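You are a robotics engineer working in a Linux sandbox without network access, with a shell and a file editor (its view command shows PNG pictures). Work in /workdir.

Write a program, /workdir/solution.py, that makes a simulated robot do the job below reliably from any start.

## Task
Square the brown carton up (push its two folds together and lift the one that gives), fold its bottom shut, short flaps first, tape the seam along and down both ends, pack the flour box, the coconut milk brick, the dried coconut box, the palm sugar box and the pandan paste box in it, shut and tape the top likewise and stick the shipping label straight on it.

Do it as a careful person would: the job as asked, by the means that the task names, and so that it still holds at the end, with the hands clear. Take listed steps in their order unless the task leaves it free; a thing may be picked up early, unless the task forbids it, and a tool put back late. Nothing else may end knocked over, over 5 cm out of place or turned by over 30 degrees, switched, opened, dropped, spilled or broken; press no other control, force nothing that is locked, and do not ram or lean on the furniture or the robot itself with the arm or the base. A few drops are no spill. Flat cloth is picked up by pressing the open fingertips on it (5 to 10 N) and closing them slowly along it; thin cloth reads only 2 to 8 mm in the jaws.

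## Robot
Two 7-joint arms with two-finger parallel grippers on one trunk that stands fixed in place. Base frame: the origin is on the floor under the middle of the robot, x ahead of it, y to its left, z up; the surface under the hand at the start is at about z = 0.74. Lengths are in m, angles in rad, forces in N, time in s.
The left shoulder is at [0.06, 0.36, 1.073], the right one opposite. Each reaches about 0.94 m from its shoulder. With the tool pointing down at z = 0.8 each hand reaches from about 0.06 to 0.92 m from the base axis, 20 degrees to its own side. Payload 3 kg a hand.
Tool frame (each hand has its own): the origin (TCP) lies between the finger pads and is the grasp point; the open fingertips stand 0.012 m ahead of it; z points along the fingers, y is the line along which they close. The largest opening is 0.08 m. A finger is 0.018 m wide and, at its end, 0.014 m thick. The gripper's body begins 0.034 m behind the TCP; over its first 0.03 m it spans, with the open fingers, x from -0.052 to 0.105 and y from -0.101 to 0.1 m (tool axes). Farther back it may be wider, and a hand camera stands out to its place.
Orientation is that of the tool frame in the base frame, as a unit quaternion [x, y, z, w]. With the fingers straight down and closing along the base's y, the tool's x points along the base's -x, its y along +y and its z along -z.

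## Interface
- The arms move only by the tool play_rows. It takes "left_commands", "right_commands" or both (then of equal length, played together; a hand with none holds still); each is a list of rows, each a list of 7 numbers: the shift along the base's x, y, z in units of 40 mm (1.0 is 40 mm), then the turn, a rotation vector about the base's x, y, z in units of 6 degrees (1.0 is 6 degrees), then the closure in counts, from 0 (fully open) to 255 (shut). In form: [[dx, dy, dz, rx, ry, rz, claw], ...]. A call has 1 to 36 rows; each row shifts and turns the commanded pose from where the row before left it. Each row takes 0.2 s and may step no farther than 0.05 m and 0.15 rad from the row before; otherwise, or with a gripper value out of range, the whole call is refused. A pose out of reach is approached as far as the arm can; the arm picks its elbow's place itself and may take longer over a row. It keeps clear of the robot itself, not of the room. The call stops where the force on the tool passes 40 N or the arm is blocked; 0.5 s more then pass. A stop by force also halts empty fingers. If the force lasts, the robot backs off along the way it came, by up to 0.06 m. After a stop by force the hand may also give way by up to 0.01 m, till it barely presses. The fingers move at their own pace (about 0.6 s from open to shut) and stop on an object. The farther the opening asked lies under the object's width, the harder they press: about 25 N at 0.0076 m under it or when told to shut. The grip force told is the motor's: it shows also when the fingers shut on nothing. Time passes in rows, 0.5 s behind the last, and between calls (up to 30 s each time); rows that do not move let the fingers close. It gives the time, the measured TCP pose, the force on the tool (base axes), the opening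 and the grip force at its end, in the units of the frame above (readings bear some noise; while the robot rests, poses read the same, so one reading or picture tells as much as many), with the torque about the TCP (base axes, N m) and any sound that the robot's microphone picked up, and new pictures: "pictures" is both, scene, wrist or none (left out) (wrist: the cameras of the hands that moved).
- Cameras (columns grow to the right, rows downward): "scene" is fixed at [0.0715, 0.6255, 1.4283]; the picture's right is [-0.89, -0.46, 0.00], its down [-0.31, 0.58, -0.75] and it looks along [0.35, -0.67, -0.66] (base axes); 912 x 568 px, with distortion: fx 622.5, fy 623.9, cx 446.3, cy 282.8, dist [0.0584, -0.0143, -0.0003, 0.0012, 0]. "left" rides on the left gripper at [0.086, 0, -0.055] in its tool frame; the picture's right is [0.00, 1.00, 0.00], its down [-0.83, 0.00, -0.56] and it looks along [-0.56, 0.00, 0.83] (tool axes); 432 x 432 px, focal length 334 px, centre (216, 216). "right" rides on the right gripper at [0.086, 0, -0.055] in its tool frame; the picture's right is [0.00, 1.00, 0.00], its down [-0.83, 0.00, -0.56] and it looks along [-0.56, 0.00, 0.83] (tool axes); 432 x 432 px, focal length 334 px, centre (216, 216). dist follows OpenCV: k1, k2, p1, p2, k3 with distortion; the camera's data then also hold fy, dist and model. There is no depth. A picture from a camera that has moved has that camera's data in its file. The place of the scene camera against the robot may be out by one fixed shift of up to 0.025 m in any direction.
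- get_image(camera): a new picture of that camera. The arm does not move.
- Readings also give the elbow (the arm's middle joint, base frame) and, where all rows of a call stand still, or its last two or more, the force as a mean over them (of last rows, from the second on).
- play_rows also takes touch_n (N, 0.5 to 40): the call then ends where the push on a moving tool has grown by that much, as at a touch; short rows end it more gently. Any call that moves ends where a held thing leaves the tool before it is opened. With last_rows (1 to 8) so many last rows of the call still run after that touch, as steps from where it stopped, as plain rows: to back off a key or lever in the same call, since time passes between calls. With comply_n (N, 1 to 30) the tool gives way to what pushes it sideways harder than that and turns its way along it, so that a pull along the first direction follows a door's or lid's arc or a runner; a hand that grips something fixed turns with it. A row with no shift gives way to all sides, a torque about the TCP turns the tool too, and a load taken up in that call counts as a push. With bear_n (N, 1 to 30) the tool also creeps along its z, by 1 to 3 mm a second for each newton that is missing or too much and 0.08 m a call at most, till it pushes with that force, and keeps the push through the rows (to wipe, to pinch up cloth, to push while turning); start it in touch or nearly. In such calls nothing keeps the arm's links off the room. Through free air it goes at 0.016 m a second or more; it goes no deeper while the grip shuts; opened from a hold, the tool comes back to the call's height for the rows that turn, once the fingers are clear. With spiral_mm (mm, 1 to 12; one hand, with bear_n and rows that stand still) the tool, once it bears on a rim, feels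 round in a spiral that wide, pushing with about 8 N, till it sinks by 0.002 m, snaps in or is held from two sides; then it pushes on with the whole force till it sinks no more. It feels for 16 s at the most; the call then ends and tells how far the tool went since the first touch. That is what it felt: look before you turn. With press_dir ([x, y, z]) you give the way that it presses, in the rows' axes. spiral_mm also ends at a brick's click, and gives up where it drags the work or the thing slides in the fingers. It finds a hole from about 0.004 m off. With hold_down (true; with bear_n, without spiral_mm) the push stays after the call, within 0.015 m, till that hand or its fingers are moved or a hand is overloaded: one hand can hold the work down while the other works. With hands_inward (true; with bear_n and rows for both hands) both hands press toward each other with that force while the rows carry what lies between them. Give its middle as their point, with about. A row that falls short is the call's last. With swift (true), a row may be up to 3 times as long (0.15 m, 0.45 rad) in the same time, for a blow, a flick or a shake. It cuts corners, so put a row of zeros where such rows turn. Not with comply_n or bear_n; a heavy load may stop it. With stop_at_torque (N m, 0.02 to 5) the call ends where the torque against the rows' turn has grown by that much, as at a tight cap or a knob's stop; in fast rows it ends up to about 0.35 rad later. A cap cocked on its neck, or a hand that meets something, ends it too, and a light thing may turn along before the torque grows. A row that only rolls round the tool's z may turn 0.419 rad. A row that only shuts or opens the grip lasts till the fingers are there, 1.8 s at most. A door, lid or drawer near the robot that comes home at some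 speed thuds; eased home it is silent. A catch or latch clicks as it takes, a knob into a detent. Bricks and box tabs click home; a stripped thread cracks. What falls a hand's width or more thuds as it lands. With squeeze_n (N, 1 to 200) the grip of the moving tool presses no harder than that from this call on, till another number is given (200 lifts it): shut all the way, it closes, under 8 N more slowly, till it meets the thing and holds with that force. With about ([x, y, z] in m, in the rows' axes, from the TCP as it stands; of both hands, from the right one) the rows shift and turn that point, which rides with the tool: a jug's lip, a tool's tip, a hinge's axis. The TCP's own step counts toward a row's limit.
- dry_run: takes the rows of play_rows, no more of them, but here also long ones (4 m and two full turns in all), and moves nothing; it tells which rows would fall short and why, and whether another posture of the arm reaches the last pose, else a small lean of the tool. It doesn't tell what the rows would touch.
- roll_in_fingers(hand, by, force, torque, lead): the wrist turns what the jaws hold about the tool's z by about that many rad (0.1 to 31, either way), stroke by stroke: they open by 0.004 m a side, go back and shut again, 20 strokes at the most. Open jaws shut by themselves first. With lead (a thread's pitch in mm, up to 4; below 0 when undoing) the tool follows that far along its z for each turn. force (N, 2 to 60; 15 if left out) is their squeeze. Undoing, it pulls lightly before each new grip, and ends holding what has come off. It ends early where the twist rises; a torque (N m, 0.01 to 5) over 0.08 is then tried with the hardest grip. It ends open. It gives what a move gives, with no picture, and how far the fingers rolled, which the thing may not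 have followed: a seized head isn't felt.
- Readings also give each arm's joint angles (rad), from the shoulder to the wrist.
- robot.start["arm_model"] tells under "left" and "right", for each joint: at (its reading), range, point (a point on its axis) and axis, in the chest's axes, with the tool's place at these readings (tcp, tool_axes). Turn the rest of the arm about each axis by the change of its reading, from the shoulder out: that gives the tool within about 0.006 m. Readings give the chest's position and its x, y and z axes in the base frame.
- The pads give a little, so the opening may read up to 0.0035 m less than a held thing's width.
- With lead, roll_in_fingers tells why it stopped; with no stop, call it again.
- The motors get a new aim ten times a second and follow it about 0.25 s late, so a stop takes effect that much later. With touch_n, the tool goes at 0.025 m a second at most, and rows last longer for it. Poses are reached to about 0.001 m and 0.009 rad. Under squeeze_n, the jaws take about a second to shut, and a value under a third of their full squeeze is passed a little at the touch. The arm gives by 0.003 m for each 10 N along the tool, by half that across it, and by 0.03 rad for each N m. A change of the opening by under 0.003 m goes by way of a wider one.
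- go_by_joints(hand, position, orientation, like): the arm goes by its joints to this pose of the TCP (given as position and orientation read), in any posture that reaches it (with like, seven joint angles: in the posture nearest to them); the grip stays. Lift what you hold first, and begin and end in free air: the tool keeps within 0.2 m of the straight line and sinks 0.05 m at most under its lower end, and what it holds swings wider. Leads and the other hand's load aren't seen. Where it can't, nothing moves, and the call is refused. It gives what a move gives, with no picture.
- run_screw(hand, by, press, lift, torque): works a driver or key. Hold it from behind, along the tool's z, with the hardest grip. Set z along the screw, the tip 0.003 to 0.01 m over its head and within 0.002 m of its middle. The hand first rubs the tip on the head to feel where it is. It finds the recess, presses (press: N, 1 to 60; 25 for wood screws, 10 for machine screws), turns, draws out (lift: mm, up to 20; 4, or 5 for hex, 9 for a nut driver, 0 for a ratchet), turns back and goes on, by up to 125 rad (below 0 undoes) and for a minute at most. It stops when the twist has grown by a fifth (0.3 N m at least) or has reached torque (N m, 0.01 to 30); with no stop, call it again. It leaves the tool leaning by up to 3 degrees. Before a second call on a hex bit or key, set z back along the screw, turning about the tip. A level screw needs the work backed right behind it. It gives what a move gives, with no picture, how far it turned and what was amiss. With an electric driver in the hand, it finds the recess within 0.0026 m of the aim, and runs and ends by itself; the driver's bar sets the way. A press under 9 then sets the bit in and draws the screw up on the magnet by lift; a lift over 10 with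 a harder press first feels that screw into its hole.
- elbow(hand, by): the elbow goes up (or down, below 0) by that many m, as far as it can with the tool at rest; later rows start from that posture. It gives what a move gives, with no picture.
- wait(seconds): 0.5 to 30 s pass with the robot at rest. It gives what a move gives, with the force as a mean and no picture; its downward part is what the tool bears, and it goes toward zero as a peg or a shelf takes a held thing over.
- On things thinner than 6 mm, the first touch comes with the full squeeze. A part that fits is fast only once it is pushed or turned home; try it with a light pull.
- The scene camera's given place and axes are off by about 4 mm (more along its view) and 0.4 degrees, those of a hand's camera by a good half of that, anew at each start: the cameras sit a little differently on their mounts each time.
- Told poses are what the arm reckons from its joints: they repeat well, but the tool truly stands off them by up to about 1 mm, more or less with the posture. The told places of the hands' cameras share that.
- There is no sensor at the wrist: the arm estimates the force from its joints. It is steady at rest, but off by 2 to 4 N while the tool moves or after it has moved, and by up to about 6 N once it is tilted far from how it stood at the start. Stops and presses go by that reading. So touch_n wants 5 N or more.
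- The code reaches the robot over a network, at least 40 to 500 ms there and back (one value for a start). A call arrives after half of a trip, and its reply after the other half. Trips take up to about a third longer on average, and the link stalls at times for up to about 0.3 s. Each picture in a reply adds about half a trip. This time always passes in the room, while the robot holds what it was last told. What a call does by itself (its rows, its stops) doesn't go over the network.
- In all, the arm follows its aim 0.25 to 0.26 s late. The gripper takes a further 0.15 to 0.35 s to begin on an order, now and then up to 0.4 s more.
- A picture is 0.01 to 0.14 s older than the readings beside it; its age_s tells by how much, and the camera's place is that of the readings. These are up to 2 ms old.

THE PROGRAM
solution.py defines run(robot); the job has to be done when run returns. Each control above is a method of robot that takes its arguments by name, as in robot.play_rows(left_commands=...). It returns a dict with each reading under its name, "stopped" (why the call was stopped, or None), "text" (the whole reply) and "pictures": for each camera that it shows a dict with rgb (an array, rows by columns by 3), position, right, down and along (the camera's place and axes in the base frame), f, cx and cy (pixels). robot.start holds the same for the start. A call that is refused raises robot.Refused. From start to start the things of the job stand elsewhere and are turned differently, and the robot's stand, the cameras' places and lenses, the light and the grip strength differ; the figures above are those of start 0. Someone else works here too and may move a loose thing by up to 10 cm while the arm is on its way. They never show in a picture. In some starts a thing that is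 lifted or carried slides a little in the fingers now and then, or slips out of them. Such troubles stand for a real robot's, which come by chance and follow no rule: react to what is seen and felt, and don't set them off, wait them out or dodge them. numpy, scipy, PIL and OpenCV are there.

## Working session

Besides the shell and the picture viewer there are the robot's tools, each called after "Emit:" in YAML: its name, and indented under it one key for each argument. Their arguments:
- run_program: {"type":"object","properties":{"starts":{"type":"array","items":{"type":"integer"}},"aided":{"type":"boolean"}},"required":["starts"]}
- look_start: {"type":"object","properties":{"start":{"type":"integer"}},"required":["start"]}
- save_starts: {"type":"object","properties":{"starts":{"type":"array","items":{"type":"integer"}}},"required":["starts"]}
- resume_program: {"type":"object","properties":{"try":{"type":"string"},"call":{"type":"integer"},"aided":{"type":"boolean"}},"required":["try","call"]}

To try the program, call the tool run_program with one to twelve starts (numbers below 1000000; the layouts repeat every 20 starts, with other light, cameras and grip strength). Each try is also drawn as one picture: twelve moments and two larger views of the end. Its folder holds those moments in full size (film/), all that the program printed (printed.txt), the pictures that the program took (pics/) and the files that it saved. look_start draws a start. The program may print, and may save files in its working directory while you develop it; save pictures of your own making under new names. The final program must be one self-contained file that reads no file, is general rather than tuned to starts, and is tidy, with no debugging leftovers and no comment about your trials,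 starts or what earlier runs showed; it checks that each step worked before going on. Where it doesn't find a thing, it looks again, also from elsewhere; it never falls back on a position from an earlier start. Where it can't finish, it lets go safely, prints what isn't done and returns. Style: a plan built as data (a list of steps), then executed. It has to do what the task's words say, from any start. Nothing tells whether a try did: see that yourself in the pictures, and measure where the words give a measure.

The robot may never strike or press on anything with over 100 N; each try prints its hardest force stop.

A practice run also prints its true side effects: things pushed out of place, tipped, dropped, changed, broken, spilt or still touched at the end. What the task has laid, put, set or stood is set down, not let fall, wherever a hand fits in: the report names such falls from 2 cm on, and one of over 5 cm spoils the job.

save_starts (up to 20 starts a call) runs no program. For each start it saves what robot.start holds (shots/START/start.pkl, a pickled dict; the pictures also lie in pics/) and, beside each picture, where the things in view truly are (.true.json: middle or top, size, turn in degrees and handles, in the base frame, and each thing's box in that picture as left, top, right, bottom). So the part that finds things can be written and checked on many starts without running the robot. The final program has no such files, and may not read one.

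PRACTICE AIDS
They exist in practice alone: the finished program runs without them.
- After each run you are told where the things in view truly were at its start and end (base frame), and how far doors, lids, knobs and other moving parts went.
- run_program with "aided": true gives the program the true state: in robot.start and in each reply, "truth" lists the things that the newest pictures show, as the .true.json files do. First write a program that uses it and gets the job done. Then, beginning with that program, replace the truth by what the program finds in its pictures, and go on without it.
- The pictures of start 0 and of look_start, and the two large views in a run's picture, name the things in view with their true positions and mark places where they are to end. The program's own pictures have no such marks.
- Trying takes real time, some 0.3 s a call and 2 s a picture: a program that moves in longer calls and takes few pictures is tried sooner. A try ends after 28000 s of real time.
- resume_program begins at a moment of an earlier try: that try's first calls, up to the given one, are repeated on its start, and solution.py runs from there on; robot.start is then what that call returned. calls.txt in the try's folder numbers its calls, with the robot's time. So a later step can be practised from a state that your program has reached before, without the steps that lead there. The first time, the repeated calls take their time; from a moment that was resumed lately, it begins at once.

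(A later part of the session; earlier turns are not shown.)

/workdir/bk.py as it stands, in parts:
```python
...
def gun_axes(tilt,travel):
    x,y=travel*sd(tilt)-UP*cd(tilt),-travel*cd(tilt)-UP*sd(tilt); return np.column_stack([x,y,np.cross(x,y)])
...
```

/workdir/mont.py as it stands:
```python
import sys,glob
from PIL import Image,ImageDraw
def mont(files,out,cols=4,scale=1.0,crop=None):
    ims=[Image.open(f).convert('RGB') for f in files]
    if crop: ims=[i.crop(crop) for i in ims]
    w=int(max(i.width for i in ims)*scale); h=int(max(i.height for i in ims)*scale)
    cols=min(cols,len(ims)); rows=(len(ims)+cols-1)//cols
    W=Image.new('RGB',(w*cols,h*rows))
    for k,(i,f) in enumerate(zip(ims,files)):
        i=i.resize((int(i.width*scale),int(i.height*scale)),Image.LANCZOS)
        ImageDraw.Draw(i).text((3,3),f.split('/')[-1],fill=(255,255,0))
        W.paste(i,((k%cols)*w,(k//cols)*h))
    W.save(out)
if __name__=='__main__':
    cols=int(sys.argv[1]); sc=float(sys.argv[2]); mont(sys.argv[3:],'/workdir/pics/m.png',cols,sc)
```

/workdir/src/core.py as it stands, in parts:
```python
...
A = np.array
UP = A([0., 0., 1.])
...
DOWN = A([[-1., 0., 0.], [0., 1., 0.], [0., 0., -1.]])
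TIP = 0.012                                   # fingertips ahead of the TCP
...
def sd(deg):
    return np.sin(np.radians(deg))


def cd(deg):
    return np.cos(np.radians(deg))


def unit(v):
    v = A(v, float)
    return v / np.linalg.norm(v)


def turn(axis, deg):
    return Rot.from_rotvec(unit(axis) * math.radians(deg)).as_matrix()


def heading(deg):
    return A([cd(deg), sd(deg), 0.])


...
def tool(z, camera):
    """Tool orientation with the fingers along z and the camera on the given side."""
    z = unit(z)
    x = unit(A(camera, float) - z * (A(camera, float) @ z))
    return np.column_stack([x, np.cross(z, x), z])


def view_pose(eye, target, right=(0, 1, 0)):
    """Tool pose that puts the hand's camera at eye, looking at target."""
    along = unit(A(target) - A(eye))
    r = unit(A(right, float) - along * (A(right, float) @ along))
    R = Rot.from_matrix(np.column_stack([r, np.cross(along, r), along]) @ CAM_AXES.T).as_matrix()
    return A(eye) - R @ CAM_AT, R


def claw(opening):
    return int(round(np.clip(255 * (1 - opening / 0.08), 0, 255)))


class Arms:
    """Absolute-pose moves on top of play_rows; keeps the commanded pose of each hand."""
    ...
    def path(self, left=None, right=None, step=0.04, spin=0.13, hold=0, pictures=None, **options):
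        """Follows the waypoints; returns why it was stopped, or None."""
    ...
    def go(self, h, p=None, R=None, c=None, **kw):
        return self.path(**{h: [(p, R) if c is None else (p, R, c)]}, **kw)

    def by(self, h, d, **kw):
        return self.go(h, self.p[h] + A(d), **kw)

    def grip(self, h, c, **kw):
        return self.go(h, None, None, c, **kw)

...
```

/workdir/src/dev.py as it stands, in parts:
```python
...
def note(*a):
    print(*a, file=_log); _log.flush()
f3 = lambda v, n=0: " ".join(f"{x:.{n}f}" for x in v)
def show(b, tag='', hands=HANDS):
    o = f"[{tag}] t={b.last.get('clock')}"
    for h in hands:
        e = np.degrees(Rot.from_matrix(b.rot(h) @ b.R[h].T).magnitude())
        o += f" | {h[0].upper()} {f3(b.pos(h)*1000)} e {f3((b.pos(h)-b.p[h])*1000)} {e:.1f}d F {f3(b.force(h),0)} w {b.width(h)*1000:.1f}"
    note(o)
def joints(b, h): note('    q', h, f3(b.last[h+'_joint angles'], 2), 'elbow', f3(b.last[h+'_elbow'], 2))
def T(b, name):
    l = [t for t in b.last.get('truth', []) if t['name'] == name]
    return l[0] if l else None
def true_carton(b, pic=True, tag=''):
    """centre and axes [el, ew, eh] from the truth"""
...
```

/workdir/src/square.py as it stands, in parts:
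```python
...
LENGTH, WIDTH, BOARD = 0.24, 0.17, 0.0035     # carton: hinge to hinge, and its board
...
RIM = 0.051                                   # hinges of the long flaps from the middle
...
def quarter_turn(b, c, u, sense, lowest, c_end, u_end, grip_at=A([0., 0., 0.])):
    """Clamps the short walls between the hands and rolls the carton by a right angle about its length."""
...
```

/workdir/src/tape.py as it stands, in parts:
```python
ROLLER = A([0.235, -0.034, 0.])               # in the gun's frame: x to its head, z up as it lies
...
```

```bash
cd /workdir; cat src/square.py src/fold.py src/tape.py; cat exp/t4.py exp/t5.py exp/t6.py exp/t7.py; cat mk.sh lg
```

```text
TABLE = 0.74
LENGTH, WIDTH, BOARD = 0.24, 0.17, 0.0035     # carton: hinge to hinge, and its board
FLAP = 0.086
RIM = 0.051                                   # hinges of the long flaps from the middle
SHORT_RIM = 0.047                             # hinges of the short flaps


def open_flat(b, c, u, shift):
    """Pushes the folds together, lifts the right one and swings the walls past upright."""
    v = np.cross(UP, u)
    z = u * sd(8) - UP * cd(8)
    R = tool(z, -u)
    left = c - u * (LENGTH / 2 + 0.013) + UP * 0.003 - z * TIP
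    right = c + u * (LENGTH / 2 + WIDTH + 0.015) + UP * 0.005 - z * TIP
    b.path(left=[(left + UP * 0.12, R, 110)], right=[(right + UP * 0.12, R, 110)])
    b.path(left=[(left + UP * 0.01, R)], right=[(right + UP * 0.01, R)], step=0.03)
    b.path(left=[(left, R)], right=[(right, R)], step=0.004, hold=1)
    b.by('right', -u * 0.03, step=0.002, touch_n=7)
    edge = A([0.009, 0, 0.006])
    fold = b.p['right'] + R @ edge
    b.by('right', -u * 0.005, step=0.002)
    b.by('right', UP * 0.012, step=0.003)
    b.by('right', -u * 0.012, step=0.002, hold=2)
    heel = A([-0.009, 0, 0.012])
    foot = left + R @ heel

    def pusher(a, s):
        lean = np.interp(a, [10, 60, 120], [-8, -5, 0])
        Ra = tool(-u * sd(lean) - UP * cd(lean), -u)
        return fold + u * (s - 0.003 + WIDTH * (cd(a) - cd(2))) + UP * WIDTH * (sd(a) - sd(2)) - Ra @ edge, Ra

    def stop(a, s):
        lean = np.interp(a, [10, 50], [8, 20])
        Ra = tool(u * sd(lean) - UP * cd(lean), -u)
        back = max(0, 0.020 - 0.066 * cd(a) / sd(a))
        return foot + UP * 0.018 * (sd(lean) - sd(8)) + u * (s - back) - Ra @ heel, Ra

    swing = [(a, np.interp(a, [30, 90], [0, shift])) for a in range(13, 107, 3)]
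    b.path(right=[pusher(*w) for w in swing], left=[stop(*w) for w in swing])
    b.wait(20)
    swing = range(103, 38, -3)
    b.path(right=[pusher(a, shift) for a in swing], left=[stop(max(a, 60), shift) for a in swing])
    b.by('right', u * 0.03 + UP * 0.05)
    return lambda a: stop(max(a, 60), shift)


def overfold(b, c, u, a0, stop):
    """Takes the raised fold between the fingers and sets the creases well past square."""
    v = np.cross(UP, u)
    gap = 0.034

    def vee(a, out=0., lift=0.):
        mid = u * cd(a / 2) + UP * sd(a / 2)
        corner = c + u * (LENGTH / 2 + WIDTH * cd(a)) + UP * (BOARD + WIDTH * sd(a)) + mid * BOARD / sd(a / 2)
        return corner - mid * (gap / 2 * cd(a / 2) / sd(a / 2) - TIP - out) + UP * lift, tool(-mid, -v)

    def swing(start, end, lift, with_stop):
        angles = list(np.linspace(start, end, int(abs(end - start) / 3) + 1)[1:])
        while angles:
            why = b.path(right=[vee(a, 0, lift(a)) for a in angles], left=[stop(a) for a in angles] if with_stop else None)
            if not why:
                break
            if 'left the tool' not in why:
                raise Trouble('the carton jammed while it was squared')
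            near = int(np.argmin([np.linalg.norm(vee(a)[0] - b.pos('right')) for a in angles]))
            angles = angles[near + 1:]

    b.go('right', *vee(a0, 0.07), claw(gap))
    b.go('right', *vee(a0, 0.002), step=0.01)
    swing(a0, 112, lambda a: np.interp(a, [100, 112], [0.002, 0]), True); show(b, 112)
    b.by('left', -u * 0.02 + UP * 0.03, step=0.01)
    b.by('left', -u * 0.10 + UP * 0.15)
    swing(112, 133, lambda a: 0, False); show(b, 133)
    b.wait(30)
    swing(133, 82, lambda a: np.interp(a, [85, 105], [0.012, 0]), False)
    b.go('right', *vee(82, 0.06, 0.012))


def quarter_turn(b, c, u, sense, lowest, c_end, u_end, grip_at=A([0., 0., 0.])):
    """Clamps the short walls between the hands and rolls the carton by a right angle about its length."""
    reach = LENGTH / 2 + BOARD + 0.0143
    out = np.cross(UP, u)

    def hands(centre, axis, roll, gap):
        spin = turn(axis, sense * (roll - 45))
        at = centre + turn(axis, sense * roll) @ turn(UP, bearing(axis) - bearing(u)) @ grip_at
        return {h: (at + s * axis * (reach + gap), spin @ tool(-s * axis - UP, s * axis - UP))
                for h, s in (('left', -1), ('right', 1))}

    def move(states, **kw):
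        poses = [hands(*s) for s in states]
        return b.path(**{h: [(*q[h], claw(0.06)) for q in poses] for h in HANDS}, **kw)

    high = TABLE + 0.185 if sense else c[2] + 0.015
    move([(c + UP * 0.12, u, 0, 0.03), (c, u, 0, 0.02)]); show(b, 'around')
    move([(c, u, 0, -0.003)], step=0.004, hold=3); show(b, 'clamp')
    top, top_end = A([*c[:2], high]), A([*c_end[:2], high])
    move([(top, u, 0, -0.003)], step=0.02)
    yaw = wrap(bearing(u_end) - bearing(u))
    move([(top + (top_end - top) * k, turn(UP, yaw * k) @ u, 90 * k, -0.003) for k in np.linspace(0, 1, 19)[1:]], hold=3); show(b, 'turned')
    end = A([*c_end[:2], TABLE + lowest + 0.001])
    move([(end + UP * 0.01, u_end, 90, -0.003)], step=0.02)
    move([(end, u_end, 90, -0.003)], step=0.003, hold=3); show(b, 'down')
    move([(end, u_end, 90, 0.004)], step=0.002)
    move([(end, u_end, 90, 0.04), (end + UP * 0.1, u_end, 90, 0.06)], step=0.02)


def tuck_short_flaps(b, rim, u):
    """Both hands fold the short flaps in from the ends, well past level. rim: middle of the opening."""
    hinge = rim - UP * (RIM - SHORT_RIM)

    def move(states, **kw):
        paths = {h: [] for h in HANDS}
        for inward, height, slope in states:
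            for h, s in (('left', -1), ('right', 1)):
                R = tool(-s * u * cd(slope) - UP * sd(slope), -UP)
                tip = hinge + s * u * (LENGTH / 2 - inward) + UP * height
                paths[h].append((tip - R @ A([0.009, 0, TIP]), R, claw(0.03)))
        return b.path(**paths, **kw)

    move([(-0.06, 0.10, 25), (-0.02, 0.05, 25)])
    move([(0.012, 0.046, 25), (0.028, 0.032, 25), (0.028, 0.0035, 25)], step=0.006)
    move([(0.028, -0.005, 27), (0.026, -0.010, 32), (0.024, -0.014, 37)], step=0.003)
    b.wait(8)
    move([(0.025, 0.01, 30), (0.0, 0.06, 25)], step=0.01)
    move([(-0.06, 0.14, 40)])


def long_flap_poses(rim, u, side, azimuth, lean, along=0.):
    """Poses in which shut fingers push a long flap (side -1 near, +1 far) to the given angles."""
    w = np.cross(UP, u) * side
    ahead = turn(UP, azimuth) @ -w
    R = tool(ahead * sd(lean) - UP * cd(lean), -ahead)

    def pose(angle, clear=0.):
        radius = np.interp(angle, [20, 70], [0.072, 0.042])
        up, out = UP * cd(angle) - w * sd(angle), w * cd(angle) + UP * sd(angle)
        corners = [R @ A([x, y, TIP]) for x in (-0.008, 0.008) for y in (-0.014, 0.014)]
        point = rim + w * WIDTH / 2 + u * along + up * radius + out * (BOARD + clear)
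        return point - R @ A([0, 0, TIP]) + out * (R[:, 2] @ out * TIP - min(q @ out for q in corners)), R, 255
    return pose


def close_long_flaps(b, rim, u):
    w = np.cross(UP, u)
    R = tool(-UP, -w)
    hold = rim - w * 0.04 + UP * (TIP - 0.004)
    far = long_flap_poses(rim, u, 1, -50, 40, 0.04)
    near = long_flap_poses(rim, u, -1, -50, 40, -0.04)
    b.path(left=[(hold + UP * 0.14, R, 0)], right=[(far(0, 0.04)[0] + UP * 0.06 + u * 0.12, turn(UP, 60) @ DOWN, 255)]); joints(b, 'left')
    b.go('left', hold + UP * 0.04, step=0.02)
    b.go('left', hold, step=0.008, hold=1); show(b, 'straddle'); true_carton(b)
    b.path(right=[(None, far(0)[1]), far(0, 0.04), far(0, 0.015)]); show(b, 'far'); joints(b, 'right')
    for aa in ((0, 10, 20, 30), (40, 50, 60, 70, 80, 88)):
        b.path(right=[far(a) for a in aa], step=0.008, hold=1); show(b, aa[-1]); true_carton(b)
    b.by('left', UP * 0.12, step=0.02); true_carton(b)
    b.path(left=[(near(0, 0.04)[0] + UP * 0.07, *near(0)[1:]), near(0, 0.015)]); show(b, 'near'); joints(b, 'left')
    for aa in ((0, 10, 20, 30), (40, 50, 60, 70, 80, 88)):
        b.path(left=[near(a) for a in aa], step=0.008, hold=1); show(b, aa[-1]); true_carton(b)
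    b.wait(15)
    b.path(left=[near(a) for a in (75, 60, 45, 35)] + [(near(35, 0.03)[0] + UP * 0.06 - u * 0.1, None)],
           right=[far(a) for a in (75, 60, 45, 35)] + [(far(35, 0.03)[0] + UP * 0.06 + u * 0.1, None)], step=0.015)
    true_carton(b)


ROLLER = A([0.235, -0.034, 0.])               # in the gun's frame: x to its head, z up as it lies


def gun_axes(tilt, travel):
    """The gun with its head down, leading the handle by tilt degrees."""
    x, y = travel * sd(tilt) - UP * cd(tilt), -travel * cd(tilt) - UP * sd(tilt)
    return np.column_stack([x, y, np.cross(x, y)])
def run(robot):
    b = Arms(robot)
    c, R = true_carton(b); u = unit(R[:, 0] * [1, 1, 0])
    quarter_turn(b, c, u, 0, 0.136, A([0.54, -0.125, 0]), heading(-55))
    c, R = true_carton(b); u = unit(R[:, 0] * [1, 1, 0]); t = -u; w = np.cross(UP, u)
    top = c + UP * (RIM + BOARD)
    hp = A([0.558, -0.5118, 0.769]); G = turn(UP, 12.3); pg = A([0.034, 0, 0.002]); Rg = tool([sd(38), 0, -cd(38)], [-1, 0, 0])
    b.path(right=[(b.p['right'] + UP * 0.1, None), (A([0.6, -0.45, 1.1]), turn(UP, 70) @ DOWN, 0), (hp + G @ pg + UP * 0.1, G @ Rg)], left=[(top + t * 0.15 + UP * 0.16, None, 0), (top + t * 0.06 + UP * 0.12, tool(-UP, t))])
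    b.go('right', hp + G @ pg, step=0.02); b.grip('right', 255); show(b, 'gun')
    b.by('right', UP * 0.36, step=0.03, pictures='both')
    def gun():
        g = T(b, 'red tape gun')
        if g: note('   gun in hand', f3(Rg @ b.rot('right').T @ (A(g['centre']) - b.pos('right')) * 1000 + pg * 1000))
    gun()
    def pose(s, h, tilt):
        Gn = gun_axes(tilt, t); q = top + t * s + UP * h
        return q - Gn @ ROLLER + Gn @ pg, Gn @ Rg
    e = -0.1235 - 0.012
    b.go('right', A([0.58, -0.5, 1.2]), tool(heading(17) * sd(45) - UP * cd(45), [0, -1, 0]))
    b.go('right', *pose(e - 0.05, 0.05, 20)); joints(b, 'right')
    b.go('left', top + t * 0.06 + UP * (TIP + 0.004), step=0.008)
    b.by('left', -UP * 0.008, step=0.002, hold=3); show(b, 'hold'); true_carton(b); gun()
    b.go('right', *pose(e - 0.01, -0.05, 20), hold=3, pictures='both'); show(b, 'wall'); joints(b, 'right'); gun()
def run(robot):
    b = Arms(robot)
    c = A([0.540, -0.124, 0.876]); u = heading(-55.3); t = -u; w = np.cross(UP, u)
    top = c + UP * (RIM + BOARD)
    pg = A([0.030, 0, 0.002]); Rg = tool([sd(45), 0, -cd(45)], [-1, 0, 0])
    def pose(s, h, tilt):
        Gn = gun_axes(tilt, t); q = top + t * s + UP * h
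        return q - Gn @ ROLLER + Gn @ pg, Gn @ Rg
    e = -0.1235 - 0.012; H = ['right']
    b.go('right', *pose(e - 0.01, -0.05, 20), hold=3); show(b, 'wall')
    b.go('right', *pose(e + 0.010, -0.05, 20), step=0.003, hold=4); show(b, 'press')
    b.go('right', *pose(e + 0.010, -0.01, 20), step=0.004, hold=3); show(b, 'up')
    for a in (0, 20, 45, 70, 90):
        b.go('right', *pose(-0.1235 - 0.012 * cd(a) + 0.010 * cd(a), 0.012 * sd(a) - 0.002 * sd(a), 20), step=0.003, hold=3); show(b, a, H)
    b.go('right', *pose(-0.04, 0.010, 20), step=0.005, hold=3); show(b, 'top'); joints(b, 'right'); true_carton(b)
    b.by('left', UP * 0.1, step=0.01, pictures='both'); show(b, 'left up'); true_carton(b, False)
def run(robot):
    b = Arms(robot)
    c = A([0.540, -0.124, 0.876]); u = heading(-55.3); t = -u; w = np.cross(UP, u)
    top = c + UP * (RIM + BOARD)
    pg = A([0.030, 0, 0.002]); Rg = tool([sd(45), 0, -cd(45)], [-1, 0, 0])
    def pose(s, h, tilt):
        Gn = gun_axes(tilt, t); q = top + t * s + UP * h
        return q - Gn @ ROLLER + Gn @ pg, Gn @ Rg
    e = 0.1235 + 0.012; H = ['right']
    RL = tool(-w * sd(25) - UP * cd(25), w + t * 0.5)
    b.go('left', top + w * 0.16 + t * 0.1 + UP * 0.12, RL, 255); joints(b, 'left')
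    b.path(right=[pose(0.0, 0.010, 5), pose(0.06, 0.010, -15), pose(0.11, 0.010, -35)], step=0.008, spin=0.04, hold=3, pictures='both'); show(b, 'end'); joints(b, 'right')
    b.picture('left')
    at = top + w * 0.055 - t * 0.02 - RL[:, 2] * TIP
    b.path(left=[(at + UP * 0.04, None), (at + UP * 0.006, None)], step=0.02)
    b.go('left', at - UP * 0.001, step=0.002, hold=3); show(b, 'hold')
    b.go('right', *pose(0.1235, 0.010, -52), step=0.005, spin=0.04, hold=3); show(b, 'edge')
    for a in (70, 45, 20, 0):
        b.go('right', *pose(0.1235 + 0.012 * cd(a) - 0.008 * cd(a), 0.012 * sd(a) - 0.002 * sd(a) - 0.004 * (a == 0), -52), step=0.003, hold=3); show(b, a)
    b.go('right', *pose(e - 0.008, -0.05, -52), step=0.004, hold=3, pictures='both'); show(b, 'down'); true_carton(b, False); joints(b, 'right')
    for be in (-44, -36, -28):
        b.go('right', *pose(e - 0.008, -0.05, be), spin=0.04, hold=3, pictures='scene'); show(b, be); note([l for l in b.last['text'].split('\n') if 'sound' in l or 'hear' in l])
    b.go('right', *pose(e + 0.06, -0.05, -28), step=0.005, hold=3, pictures='both'); show(b, 'away'); true_carton(b, False)
def run(robot):
    b = Arms(robot)
    c = A([0.543, -0.129, 0.876]); u = heading(-54.1); t = -u; w = np.cross(UP, u)
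    top = c + UP * (RIM + BOARD)
    b.by('left', UP * 0.1 + w * 0.1)
    b.go('left', A([0.6, 0.25, 1.1]), DOWN, 0)
    b.by('right', UP * 0.1); b.go('right', A([0.55, -0.5, 1.2]), tool(heading(17) * sd(45) - UP * cd(45), [0, -1, 0]), pictures='both')
    b.go('left', *view_pose(top + t * 0.22 + UP * 0.2, top + t * 0.06, w), pictures='both'); true_carton(b, False)
    b.go('left', *view_pose(top - t * 0.02 + UP * 0.25, top - t * 0.06, w), pictures='wrist')
#!/bin/bash
cd /workdir; cat src/core.py src/dev.py $(cat src/PARTS) "$@" > solution.py
#!/bin/bash
R=$(ls -d /workdir/runs/* | tail -1); cat $R/log.txt | sed 's/ [a-z]* \(bot\|top\)=-\?0.0//g; s/; the commanded pose.*//' | sed -E "s, [blrf]W=(8[89]|9[012]),,g" | cut -c1-${1:-200}; cat $R/printed.txt | tail -8
```

```bash
cd /workdir; cat > exp/t8.py <<'E'
def heard(b):
    l = [l for l in b.last['text'].split('\n') if 'hear' in l]
    if l: note('     ', l)
def run(robot):
    b = Arms(robot)
    c = A([0.540, -0.124, 0.876]); u = heading(-55.3); t = -u; w = np.cross(UP, u)
    top = c + UP * (RIM + BOARD)
    pg = A([0.030, 0, 0.002]); Rg = tool([sd(45), 0, -cd(45)], [-1, 0, 0])
    def pose(s, h, tilt):
        Gn = gun_axes(tilt, t); q = top + t * s + UP * h
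        return q - Gn @ ROLLER + Gn @ pg, Gn @ Rg
    e = 0.1235 + 0.012; H = ['right']
    RL = tool(-w * sd(25) - UP * cd(25), w + t * 0.5)
    b.go('left', top + w * 0.16 + t * 0.1 + UP * 0.12, RL, 255)
    b.path(right=[pose(0.0, 0.010, 5), pose(0.06, 0.010, -15), pose(0.11, 0.010, -35)], step=0.008, spin=0.04, hold=3); show(b, 'end')
    at = top + w * 0.055 - t * 0.02 - RL[:, 2] * TIP
    b.path(left=[(at + UP * 0.04, None), (at + UP * 0.006, None)], step=0.02)
    b.go('left', at - UP * 0.001, step=0.002, hold=3); show(b, 'hold')
    for s, h, be in ((0.1235, 0.010, -45), (e, 0.010, -56), (e + 0.008, 0.006, -60), (e + 0.008, -0.008, -60), (e, -0.012, -60), (e - 0.006, -0.014, -60), (e - 0.006, -0.03, -60), (e - 0.006, -0.06, -60)):
        b.go('right', *pose(s, h, be), step=0.004, spin=0.04, hold=3, pictures='scene'); show(b, f3([s*1000, h*1000, be]), H); heard(b)
    true_carton(b, False); joints(b, 'right')
    for be in (-54, -48, -42, -36, -30):
        b.go('right', *pose(e - 0.006, -0.06, be), spin=0.04, hold=3); show(b, be, H); heard(b)
    b.go('right', *pose(e + 0.06, -0.06, -30), step=0.005, hold=3, pictures='both'); show(b, 'away'); heard(b); true_carton(b, False)
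    b.by('left', UP * 0.1 + w * 0.1)
    b.go('left', A([0.6, 0.25, 1.1]), DOWN, 0)
    b.by('right', UP * 0.2); b.go('right', A([0.55, -0.5, 1.2]), tool(heading(17) * sd(45) - UP * cd(45), [0, -1, 0]), pictures='both')
    b.go('left', *view_pose(top + t * 0.25 + UP * 0.15, top + t * 0.11, w), pictures='both'); true_carton(b, False)
E
./mk.sh exp/t8.py
```

```text
(no output)
```

Emit:
resume_program:
  try: "runs/041_start4"
  call: 136
  aided: true

```text
start 4: the program ran to its end; ended at 539 s after 24 calls; force stops 0; side effects: kit gun is still touched; picture: runs/044_start4/film.png
truly, at the start (base frame, m): brown carton middle [0.518, -0.103, 0.742], turned -90.0 degrees; flour box middle [0.556, 0.106, 0.76], turned 20.0 degrees; brown carton inside top [0.473, -0.103, 0.828], turned -90.0 degrees; coconut milk brick middle [0.492, 0.274, 0.758], turned -14.0 degrees; dried coconut box middle [0.75, 0.028, 0.759], turned -112.0 degrees; palm sugar box middle [0.741, -0.165, 0.757], turned 2.0 degrees; pandan paste box middle [0.663, 0.21, 0.757], turned -151.0 degrees; shipping label middle [0.79, 0.185, 0.815], turned -59.0 degrees; wooden pusher middle [0.603, 0.325, 0.781], turned -90.0 degrees; brown carton back top flap middle [0.612, -0.273, 0.752], turned to 0.0 degrees (shut 90.0, open 0.0); brown carton front top flap middle [0.612, -0.103, 0.742], turned to 0.0 degrees (shut 90.0, open 0.0); brown carton back wall middle [0.518, -0.273, 0.752], turned to 178.0 degrees (shut 90.0, open 0.0); brown carton left top flap middle [0.608, -0.068, 0.749], turned to 0.0 degrees (shut 90.0, open 0.0); crank handle middle [0.49, 0.376, 0.753], turned 0.0 degrees; carton leaflet middle [0.932, -0.185, 0.873], turned -90.0 degrees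; brown carton left wall middle [0.518, -0.068, 0.749], turned to 2.0 degrees (shut 90.0, open 0.0)
truly, at the end (base frame, m): brown carton middle [0.473, -0.176, 0.876], turned -54.0 degrees; flour box middle [0.582, 0.085, 0.76], turned 44.0 degrees; brown carton inside top [0.543, -0.125, 0.921], turned -54.0 degrees; coconut milk brick middle [0.492, 0.274, 0.758], turned -14.0 degrees; dried coconut box middle [0.75, 0.028, 0.759], turned -112.0 degrees; palm sugar box middle [0.741, -0.165, 0.757], turned 2.0 degrees; pandan paste box middle [0.663, 0.21, 0.757], turned -151.0 degrees; shipping label middle [0.79, 0.185, 0.815], turned -59.0 degrees; red tape gun middle [0.563, -0.448, 1.16], turned 67.0 degrees; brown carton left bottom flap middle [0.497, -0.061, 0.923], turned to 89.7 degrees (shut 90.0, open 0.0); brown carton left wall middle [0.472, -0.026, 0.876], turned to 90.0 degrees (shut 90.0, open 0.0); brown carton back bottom flap middle [0.579, -0.099, 0.927], turned to 89.7 degrees (shut 90.0, open 0.0); brown carton front bottom flap middle [0.508, -0.15, 0.927], turned to 89.6 degrees (shut 90.0, open 0.0); brown carton back wall middle [0.614, -0.073, 0.876], turned to 90.0 degrees (shut 90.0, open 0.0); brown carton left top flap middle [0.472, -0.026, 0.787], turned to -0.0 degrees (shut 90.0, open 0.0); brown carton right bottom flap middle [0.59, -0.188, 0.923], turned to 89.7 degrees (shut 90.0, open 0.0)
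truly, parts that move: brown carton back top flap turns from 90 (shut) to 0 (open) degrees: 0 at the start, 0 to 1.6 on the way, 1.6 at the end; brown carton front top flap turns from 90 (shut) to 0 (open) degrees: 0 at the start, 0 to 0 on the way, 0 at the end; brown carton back wall turns from 90 (shut) to 0 (open) degrees: 178 at the start, 90 to 178 on the way, 90 at the end; brown carton left top flap turns from 90 (shut) to 0 (open) degrees: 0 at the start, 0 to 0 on the way, -0 at the end; brown carton left wall turns from 90 (shut) to 0 (open) degrees: 2 at the start, 2 to 90 on the way, 90 at the end; brown carton left bottom flap turns from 90 (shut) to 0 (open) degrees: 89.7 at the start, 89.7 to 89.7 on the way, 89.7 at the end; brown carton front bottom flap turns from 90 (shut) to 0 (open) degrees: 89.7 at the start, 89.6 to 89.7 on the way, 89.6 at the end; brown carton back bottom flap turns from 90 (shut) to 0 (open) degrees: 89.7 at the start, 89.7 to 89.8 on the way, 89.7 at the end
```

```bash
cd /workdir; ./lg; ls runs/044_start4/pics | tail -12
```

```text
[end] t=475.9 | L 615 50 1050 e 0 1 -0 0.3d F -2 -1 1 w 0.0 | R 425 38 1127 e 0 -1 -1 1.0d F -1 -2 -0 w 22.1
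[hold] t=481.4 | L 602 -106 945 e 1 0 4 0.3d F -2 0 11 w 0.0 | R 425 38 1127 e -0 -1 -1 1.0d F -0 -2 -1 w 22.1
[124 10 -45] t=485.6 | R 398 75 1108 e -1 -1 -1 0.7d F -1 -2 -3 w 21.9
[136 10 -56] t=490.0 | R 375 110 1083 e -0 -0 -0 0.7d F -1 -2 -6 w 21.9
[144 6 -60] t=493.0 | R 365 125 1068 e -0 -0 -1 0.6d F -3 -2 -5 w 21.9
[144 -8 -60] t=495.6 | R 365 125 1054 e -0 -0 -1 0.6d F -2 -2 -5 w 21.9
[136 -12 -60] t=497.9 | R 369 118 1050 e -1 0 -1 0.3d F -5 0 -5 w 22.1
[130 -14 -60] t=500.1 | R 370 114 1048 e -3 1 -1 0.5d F -5 3 -6 w 22.1
      ['heard: rip']
[130 -30 -60] t=502.6 | R 371 114 1032 e -3 1 -1 0.4d F -6 1 -5 w 22.1
      ['heard: rip']
[130 -60 -60] t=506.0 | R 372 115 1002 e -2 1 -0 0.5d F -6 2 -5 w 22.3
      ['heard: rip']
    C 540 -126 876 yaw -54.6 eh -0.00 -0.00 -1.00 res 0 bB=90 lB=90 rB=90 fB=90
    q right 1.17 0.18 0.10 2.24 -1.47 1.19 -1.97 elbow 0.11 -0.23 1.37
[-54] t=508.4 | R 380 102 1018 e -2 1 -1 0.1d F -5 3 -6 w 22.3
[-48] t=510.6 | R 390 88 1032 e -1 0 -1 0.3d F -4 1 -6 w 22.3
[-42] t=512.9 | R 399 74 1045 e -2 0 -0 0.6d F -4 3 -6 w 22.3
      ['heard: snap']
[-36] t=515.0 | R 409 60 1058 e -3 2 2 0.5d F -7 6 -4 w 22.3
[-30] t=517.2 | R 419 45 1069 e -4 4 4 0.7d F -10 7 2 w 22.5
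[away] t=521.5 | L 603 -107 945 e 2 -1 4 0.5d F 1 -2 9 w 0.0 | R 385 96 1064 e -0 0 -1 1.0d F -1 -3 -6 w 22.3
    C 541 -127 876 yaw -54.2 eh 0.00 -0.00 -1.00 res 1 bB=90 lB=90 fB=90 bT=1 rT=0
SHORT ['left hand out of reach, approached as far as the arm can: row 4 (row 4: the arm would meet the other arm; short by 0.009 m and 0.0 rad)']
    C 544 -124 876 yaw -54.0 eh -0.00 0.00 -1.00 res 1 bB=90 lB=90 rB=90 fB=90 lT=-0
197_right.json
197_right.png
197_scene.json
197_scene.png
201_right.json
201_right.png
201_scene.json
201_scene.png
202_left.json
202_left.png
202_scene.json
202_scene.png
```

```bash
cd /workdir; python3 mont.py 2 1 runs/044_start4/pics/202_left.png runs/044_start4/pics/201_scene.png
```

```text
(no output)
```

View /workdir/pics/m.png

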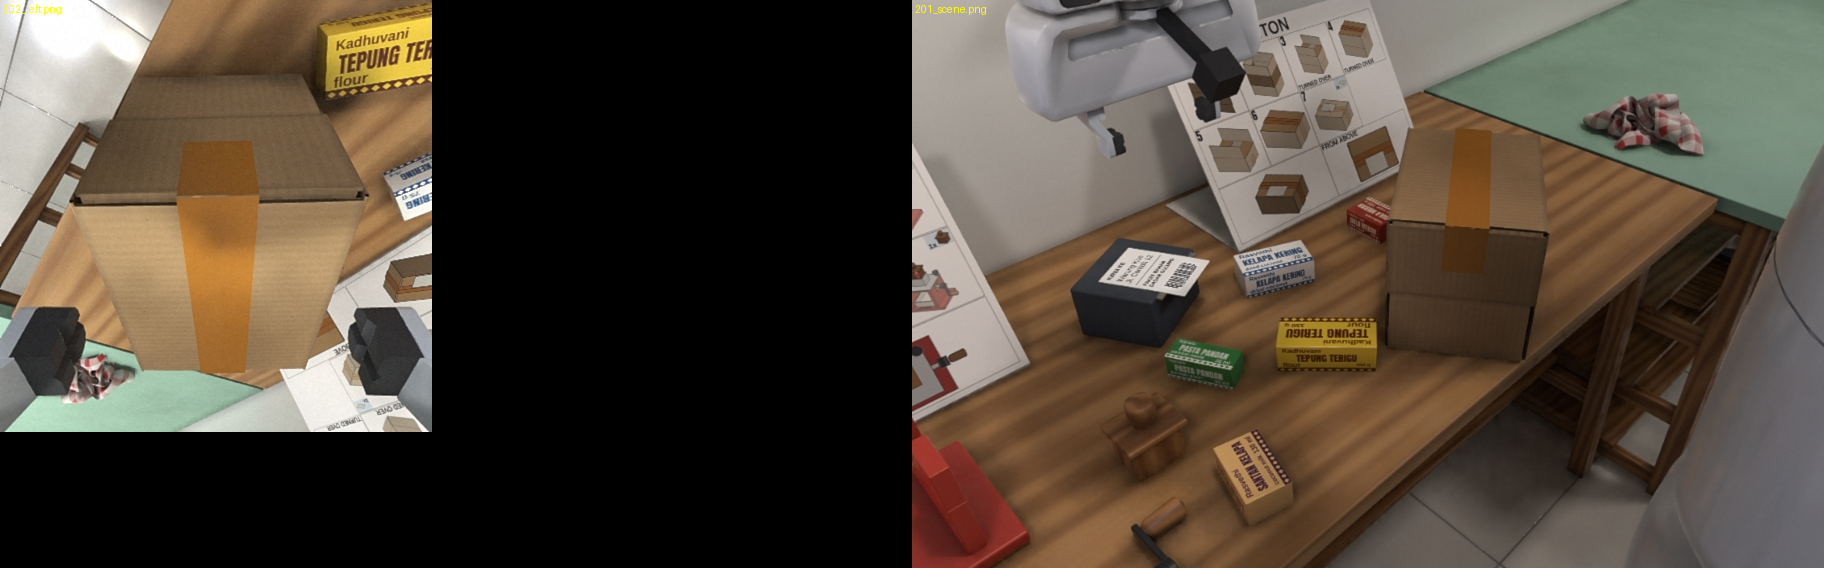

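```bash
cd /workdir
tail -8 runs/044_start4/calls.txt; cat > exp/t9.py <<'E'
def run(robot):
    b = Arms(robot)
    c = A([0.544, -0.124, 0.876]); u = heading(-54); t = -u; w = np.cross(UP, u)
    top = c + UP * (RIM + BOARD)
    hp = A([0.562, -0.511, 0.769]); G = turn(UP, 12.3); pg = A([0.030, 0, 0.002]); Rg = tool([sd(45), 0, -cd(45)], [-1, 0, 0])
    b.go('right', hp + G @ pg + UP * 0.3, G @ Rg); joints(b, 'right')
    b.go('right', hp + G @ pg + UP * 0.03, step=0.03, pictures='both')
    note(T(b, 'red tape gun'))
    b.by('right', -UP * 0.04, step=0.003, touch_n=7); show(b, 'down')
    b.grip('right', claw(0.05)); b.go('right', b.p['right'] - b.R['right'][:, 2] * 0.03 + UP * 0.05, step=0.02); b.by('right', UP * 0.2, pictures='both')
    note(T(b, 'red tape gun'))
    b.go('right', *view_pose(top - t * 0.26 + UP * 0.15, top - t * 0.11, -w), 0, pictures='wrist'); joints(b, 'right')
    b.path(left=[(A([0.5, 0.1, 1.12]), turn(UP, 70) @ DOWN)], right=[(A([0.6, -0.35, 1.12]), turn(UP, -50) @ DOWN)])
    c, R = true_carton(b); u = unit(R[:, 0] * [1, 1, 0])
    quarter_turn(b, c, u, 0, 0.136, A([0.53, -0.15, 0]), heading(-90))
    c, R = true_carton(b); u = unit(R[:, 0] * [1, 1, 0])
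    quarter_turn(b, c, u, -1, 0.0885, A([0.53, -0.15, 0]), heading(-90))
    c, R = true_carton(b); u = unit(R[:, 0] * [1, 1, 0])
    quarter_turn(b, c, u, -1, 0.0545, A([0.53, -0.15, 0]), heading(-90))
    c, R = true_carton(b)
E
./mk.sh exp/t9.py
```

```text
153 515.0 s play_rows
154 517.2 s play_rows
155 521.5 s play_rows
156 524.0 s play_rows
157 528.2 s play_rows
158 530.2 s play_rows
159 534.9 s play_rows
160 537.9 s play_rows
```

Emit:
resume_program:
  try: "runs/044_start4"
  call: 201
  aided: true

```text
refused: call: 1 to 160 in that try
```

Emit:
resume_program:
  try: "runs/044_start4"
  call: 159
  aided: true

```text
start 4: the program ran to its end; ended at 635 s after 36 calls; force stops 0; side effects: none; picture: runs/045_start4/film.png
truly, at the start (base frame, m): brown carton middle [0.518, -0.103, 0.742], turned -90.0 degrees; flour box middle [0.556, 0.106, 0.76], turned 20.0 degrees; brown carton inside top [0.473, -0.103, 0.828], turned -90.0 degrees; coconut milk brick middle [0.492, 0.274, 0.758], turned -14.0 degrees; dried coconut box middle [0.75, 0.028, 0.759], turned -112.0 degrees; palm sugar box middle [0.741, -0.165, 0.757], turned 2.0 degrees; pandan paste box middle [0.663, 0.21, 0.757], turned -151.0 degrees; shipping label middle [0.79, 0.185, 0.815], turned -59.0 degrees; wooden pusher middle [0.603, 0.325, 0.781], turned -90.0 degrees; brown carton back top flap middle [0.612, -0.273, 0.752], turned to 0.0 degrees (shut 90.0, open 0.0); brown carton front top flap middle [0.612, -0.103, 0.742], turned to 0.0 degrees (shut 90.0, open 0.0); brown carton back wall middle [0.518, -0.273, 0.752], turned to 178.0 degrees (shut 90.0, open 0.0); brown carton left top flap middle [0.608, -0.068, 0.749], turned to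 0.0 degrees (shut 90.0, open 0.0); crank handle middle [0.49, 0.376, 0.753], turned 0.0 degrees; carton leaflet middle [0.932, -0.185, 0.873], turned -90.0 degrees; brown carton left wall middle [0.518, -0.068, 0.749], turned to 2.0 degrees (shut 90.0, open 0.0)
truly, at the end (base frame, m): brown carton middle [0.621, -0.149, 0.792], turned -90.0 degrees; flour box middle [0.575, 0.117, 0.76], turned 46.0 degrees; coconut milk brick middle [0.492, 0.274, 0.758], turned -14.0 degrees; dried coconut box middle [0.75, 0.028, 0.759], turned -112.0 degrees; pandan paste box middle [0.663, 0.21, 0.757], turned -151.0 degrees; shipping label middle [0.79, 0.185, 0.815], turned -59.0 degrees; brown carton right top flap middle [0.536, -0.271, 0.883], turned to 0.0 degrees (shut 90.0, open 0.0); brown carton left top flap middle [0.534, -0.028, 0.883], turned to -0.0 degrees (shut 90.0, open 0.0); brown carton right wall middle [0.535, -0.271, 0.793], turned to 90.0 degrees (shut 90.0, open 0.0); brown carton left wall middle [0.533, -0.028, 0.793], turned to 90.0 degrees (shut 90.0, open 0.0); brown carton right bottom flap middle [0.534, -0.228, 0.746], turned to 89.7 degrees (shut 90.0, open 0.0); brown carton left bottom flap middle [0.533, -0.071, 0.746], turned to 89.7 degrees (shut 90.0, open 0.0); brown carton back top flap middle [0.449, -0.15, 0.888], turned to 1.2 degrees (shut 90.0, open 0.0); brown carton front top flap middle [0.621, -0.149, 0.886], turned to 0.2 degrees (shut 90.0, open 0.0); red tape gun middle [0.655, -0.485, 0.769], turned 14.0 degrees; brown carton back wall middle [0.447, -0.15, 0.794], turned to 90.0 degrees (shut 90.0, open 0.0)
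truly, parts that move: brown carton back top flap turns from 90 (shut) to 0 (open) degrees: 0 at the start, 0 to 1.6 on the way, 1.2 at the end; brown carton front top flap turns from 90 (shut) to 0 (open) degrees: 0 at the start, 0 to 0.6 on the way, 0.2 at the end; brown carton back wall turns from 90 (shut) to 0 (open) degrees: 178 at the start, 90 to 178 on the way, 90 at the end; brown carton left top flap turns from 90 (shut) to 0 (open) degrees: 0 at the start, 0 to 0 on the way, -0 at the end; brown carton left wall turns from 90 (shut) to 0 (open) degrees: 2 at the start, 2 to 90 on the way, 90 at the end; brown carton left bottom flap turns from 90 (shut) to 0 (open) degrees: 89.7 at the start, 89.7 to 89.7 on the way, 89.7 at the end; brown carton front bottom flap turns from 90 (shut) to 0 (open) degrees: 89.7 at the start, 89.5 to 89.7 on the way, 89.5 at the end; brown carton back bottom flap turns from 90 (shut) to 0 (open) degrees: 89.7 at the start, 89.5 to 89.8 on the way, 89.5 at the end
```

```bash
cd /workdir; ./lg 260
```

```text
    q right 0.91 -0.46 -1.22 2.55 0.03 0.08 -0.65 elbow 0.05 -0.50 1.37
{'name': 'red tape gun', 'centre': [0.651, -0.475, 0.8], 'size': [0.307, 0.125, 0.058], 'yaw': 12.0, 'tilt': 1, 'foot_top_z': [0.768, 0.832], 'handles': [[0.563, -0.51, 0.798]]}
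STOPPED stopped in row 12 (right hand): the force on the tool changed by as much as was asked
[down] t=546.0 | L 601 249 1100 e 1 -1 -0 0.0d F 0 -0 1 w 79.8 | R 592 -505 774 e 0 0 0 0.0d F -1 -2 -5 w 21.9
{'name': 'red tape gun', 'centre': [0.652, -0.475, 0.769], 'size': [0.307, 0.125, 0.058], 'yaw': 12.0, 'tilt': 0, 'foot_top_z': [0.74, 0.798], 'handles': [[0.564, -0.511, 0.769]]}
    q right 2.12 -0.63 -1.78 1.85 -0.47 1.24 -1.71 elbow 0.24 -0.49 1.32
    C 543 -125 876 yaw -54.0 eh 0.00 -0.00 -1.00 res 1 bB=90 lB=90 rB=90 fB=90 rT=0
[around] t=571.8 | L 451 3 874 e 0 -0 -3 0.3d F 0 -2 1 w 59.8 | R 637 -251 873 e 1 1 -3 0.4d F 1 -2 -1 w 59.8
[clamp] t=574.6 | L 463 -13 874 e -2 2 -2 0.3d F -4 6 1 w 59.8 | R 627 -236 874 e 4 -3 -2 0.5d F 7 -8 0 w 60.3
[turned] t=580.9 | L 531 -11 889 e 1 4 -2 0.3d F -1 7 0 w 60.0 | R 532 -288 888 e 1 -3 -3 0.4d F 2 -11 -3 w 60.0
[down] t=584.4 | L 531 -11 875 e 1 4 -2 0.3d F -1 8 0 w 60.0 | R 532 -288 874 e 2 -3 -3 0.3d F 0 -12 -0 w 60.0
    C 530 -149 876 yaw -90.2 eh 0.00 -0.00 -1.00 res 1 bB=90 lB=90 rB=90 fB=90 lT=-0 rT=0
[around] t=592.7 | L 530 9 873 e -0 1 -3 0.2d F 2 -0 1 w 59.8 | R 530 -306 873 e 1 1 -4 0.2d F -1 -3 1 w 59.8
[clamp] t=595.4 | L 531 -10 874 e 1 4 -2 0.5d F 1 6 0 w 59.8 | R 530 -287 873 e 1 -3 -3 0.3d F -1 -11 -1 w 60.0
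[turned] t=602.1 | L 532 -12 923 e 2 3 -2 0.5d F 1 8 0 w 59.8 | R 532 -289 921 e 2 -4 -4 0.4d F 1 -13 -0 w 60.0
[down] t=606.4 | L 532 -12 828 e 2 3 -2 0.4d F 0 7 5 w 59.8 | R 533 -289 828 e 3 -4 -1 0.3d F 1 -12 5 w 59.8
    C 534 -150 828 yaw -89.5 eh -1.00 -0.01 -0.00 res 1 lB=90 rB=90 fB=90 lT=-0 rT=0 fT=0
[around] t=615.8 | L 532 8 826 e -0 -0 -2 0.4d F 3 0 1 w 59.8 | R 537 -307 824 e 2 1 -4 0.3d F 0 -3 -1 w 59.8
[clamp] t=618.6 | L 533 -12 826 e -0 3 -2 0.5d F 0 5 2 w 59.8 | R 537 -289 825 e 2 -4 -4 0.6d F 0 -10 -1 w 60.0
[turned] t=625.8 | L 530 -12 921 e 0 4 -4 0.4d F 1 7 1 w 59.8 | R 532 -289 921 e 2 -4 -4 0.4d F 0 -12 1 w 60.0
[down] t=630.2 | L 530 -12 794 e -0 4 -1 0.7d F -0 8 4 w 59.8 | R 532 -288 794 e 2 -4 -2 1.0d F -5 -12 10 w 60.0
    C 534 -150 793 yaw -89.5 eh 0.01 0.00 1.00 res 0 lB=90 rB=90 bT=1 lT=-0 rT=0 fT=0
```

```bash
cd /workdir; ls runs/045_start4/pics; tail -3 runs/045_start4/calls.txt
```

```text
204_right.json
204_right.png
204_scene.json
204_scene.png
206_right.json
206_right.png
206_scene.json
206_scene.png
210_right.json
210_right.png
210_scene.json
210_scene.png
211_right.json
211_right.png
213_scene.json
213_scene.png
222_scene.json
222_scene.png
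231_scene.json
231_scene.png
240_scene.json
240_scene.png
193 632.0 s play_rows
194 634.5 s play_rows
195 635.0 s get_image
```

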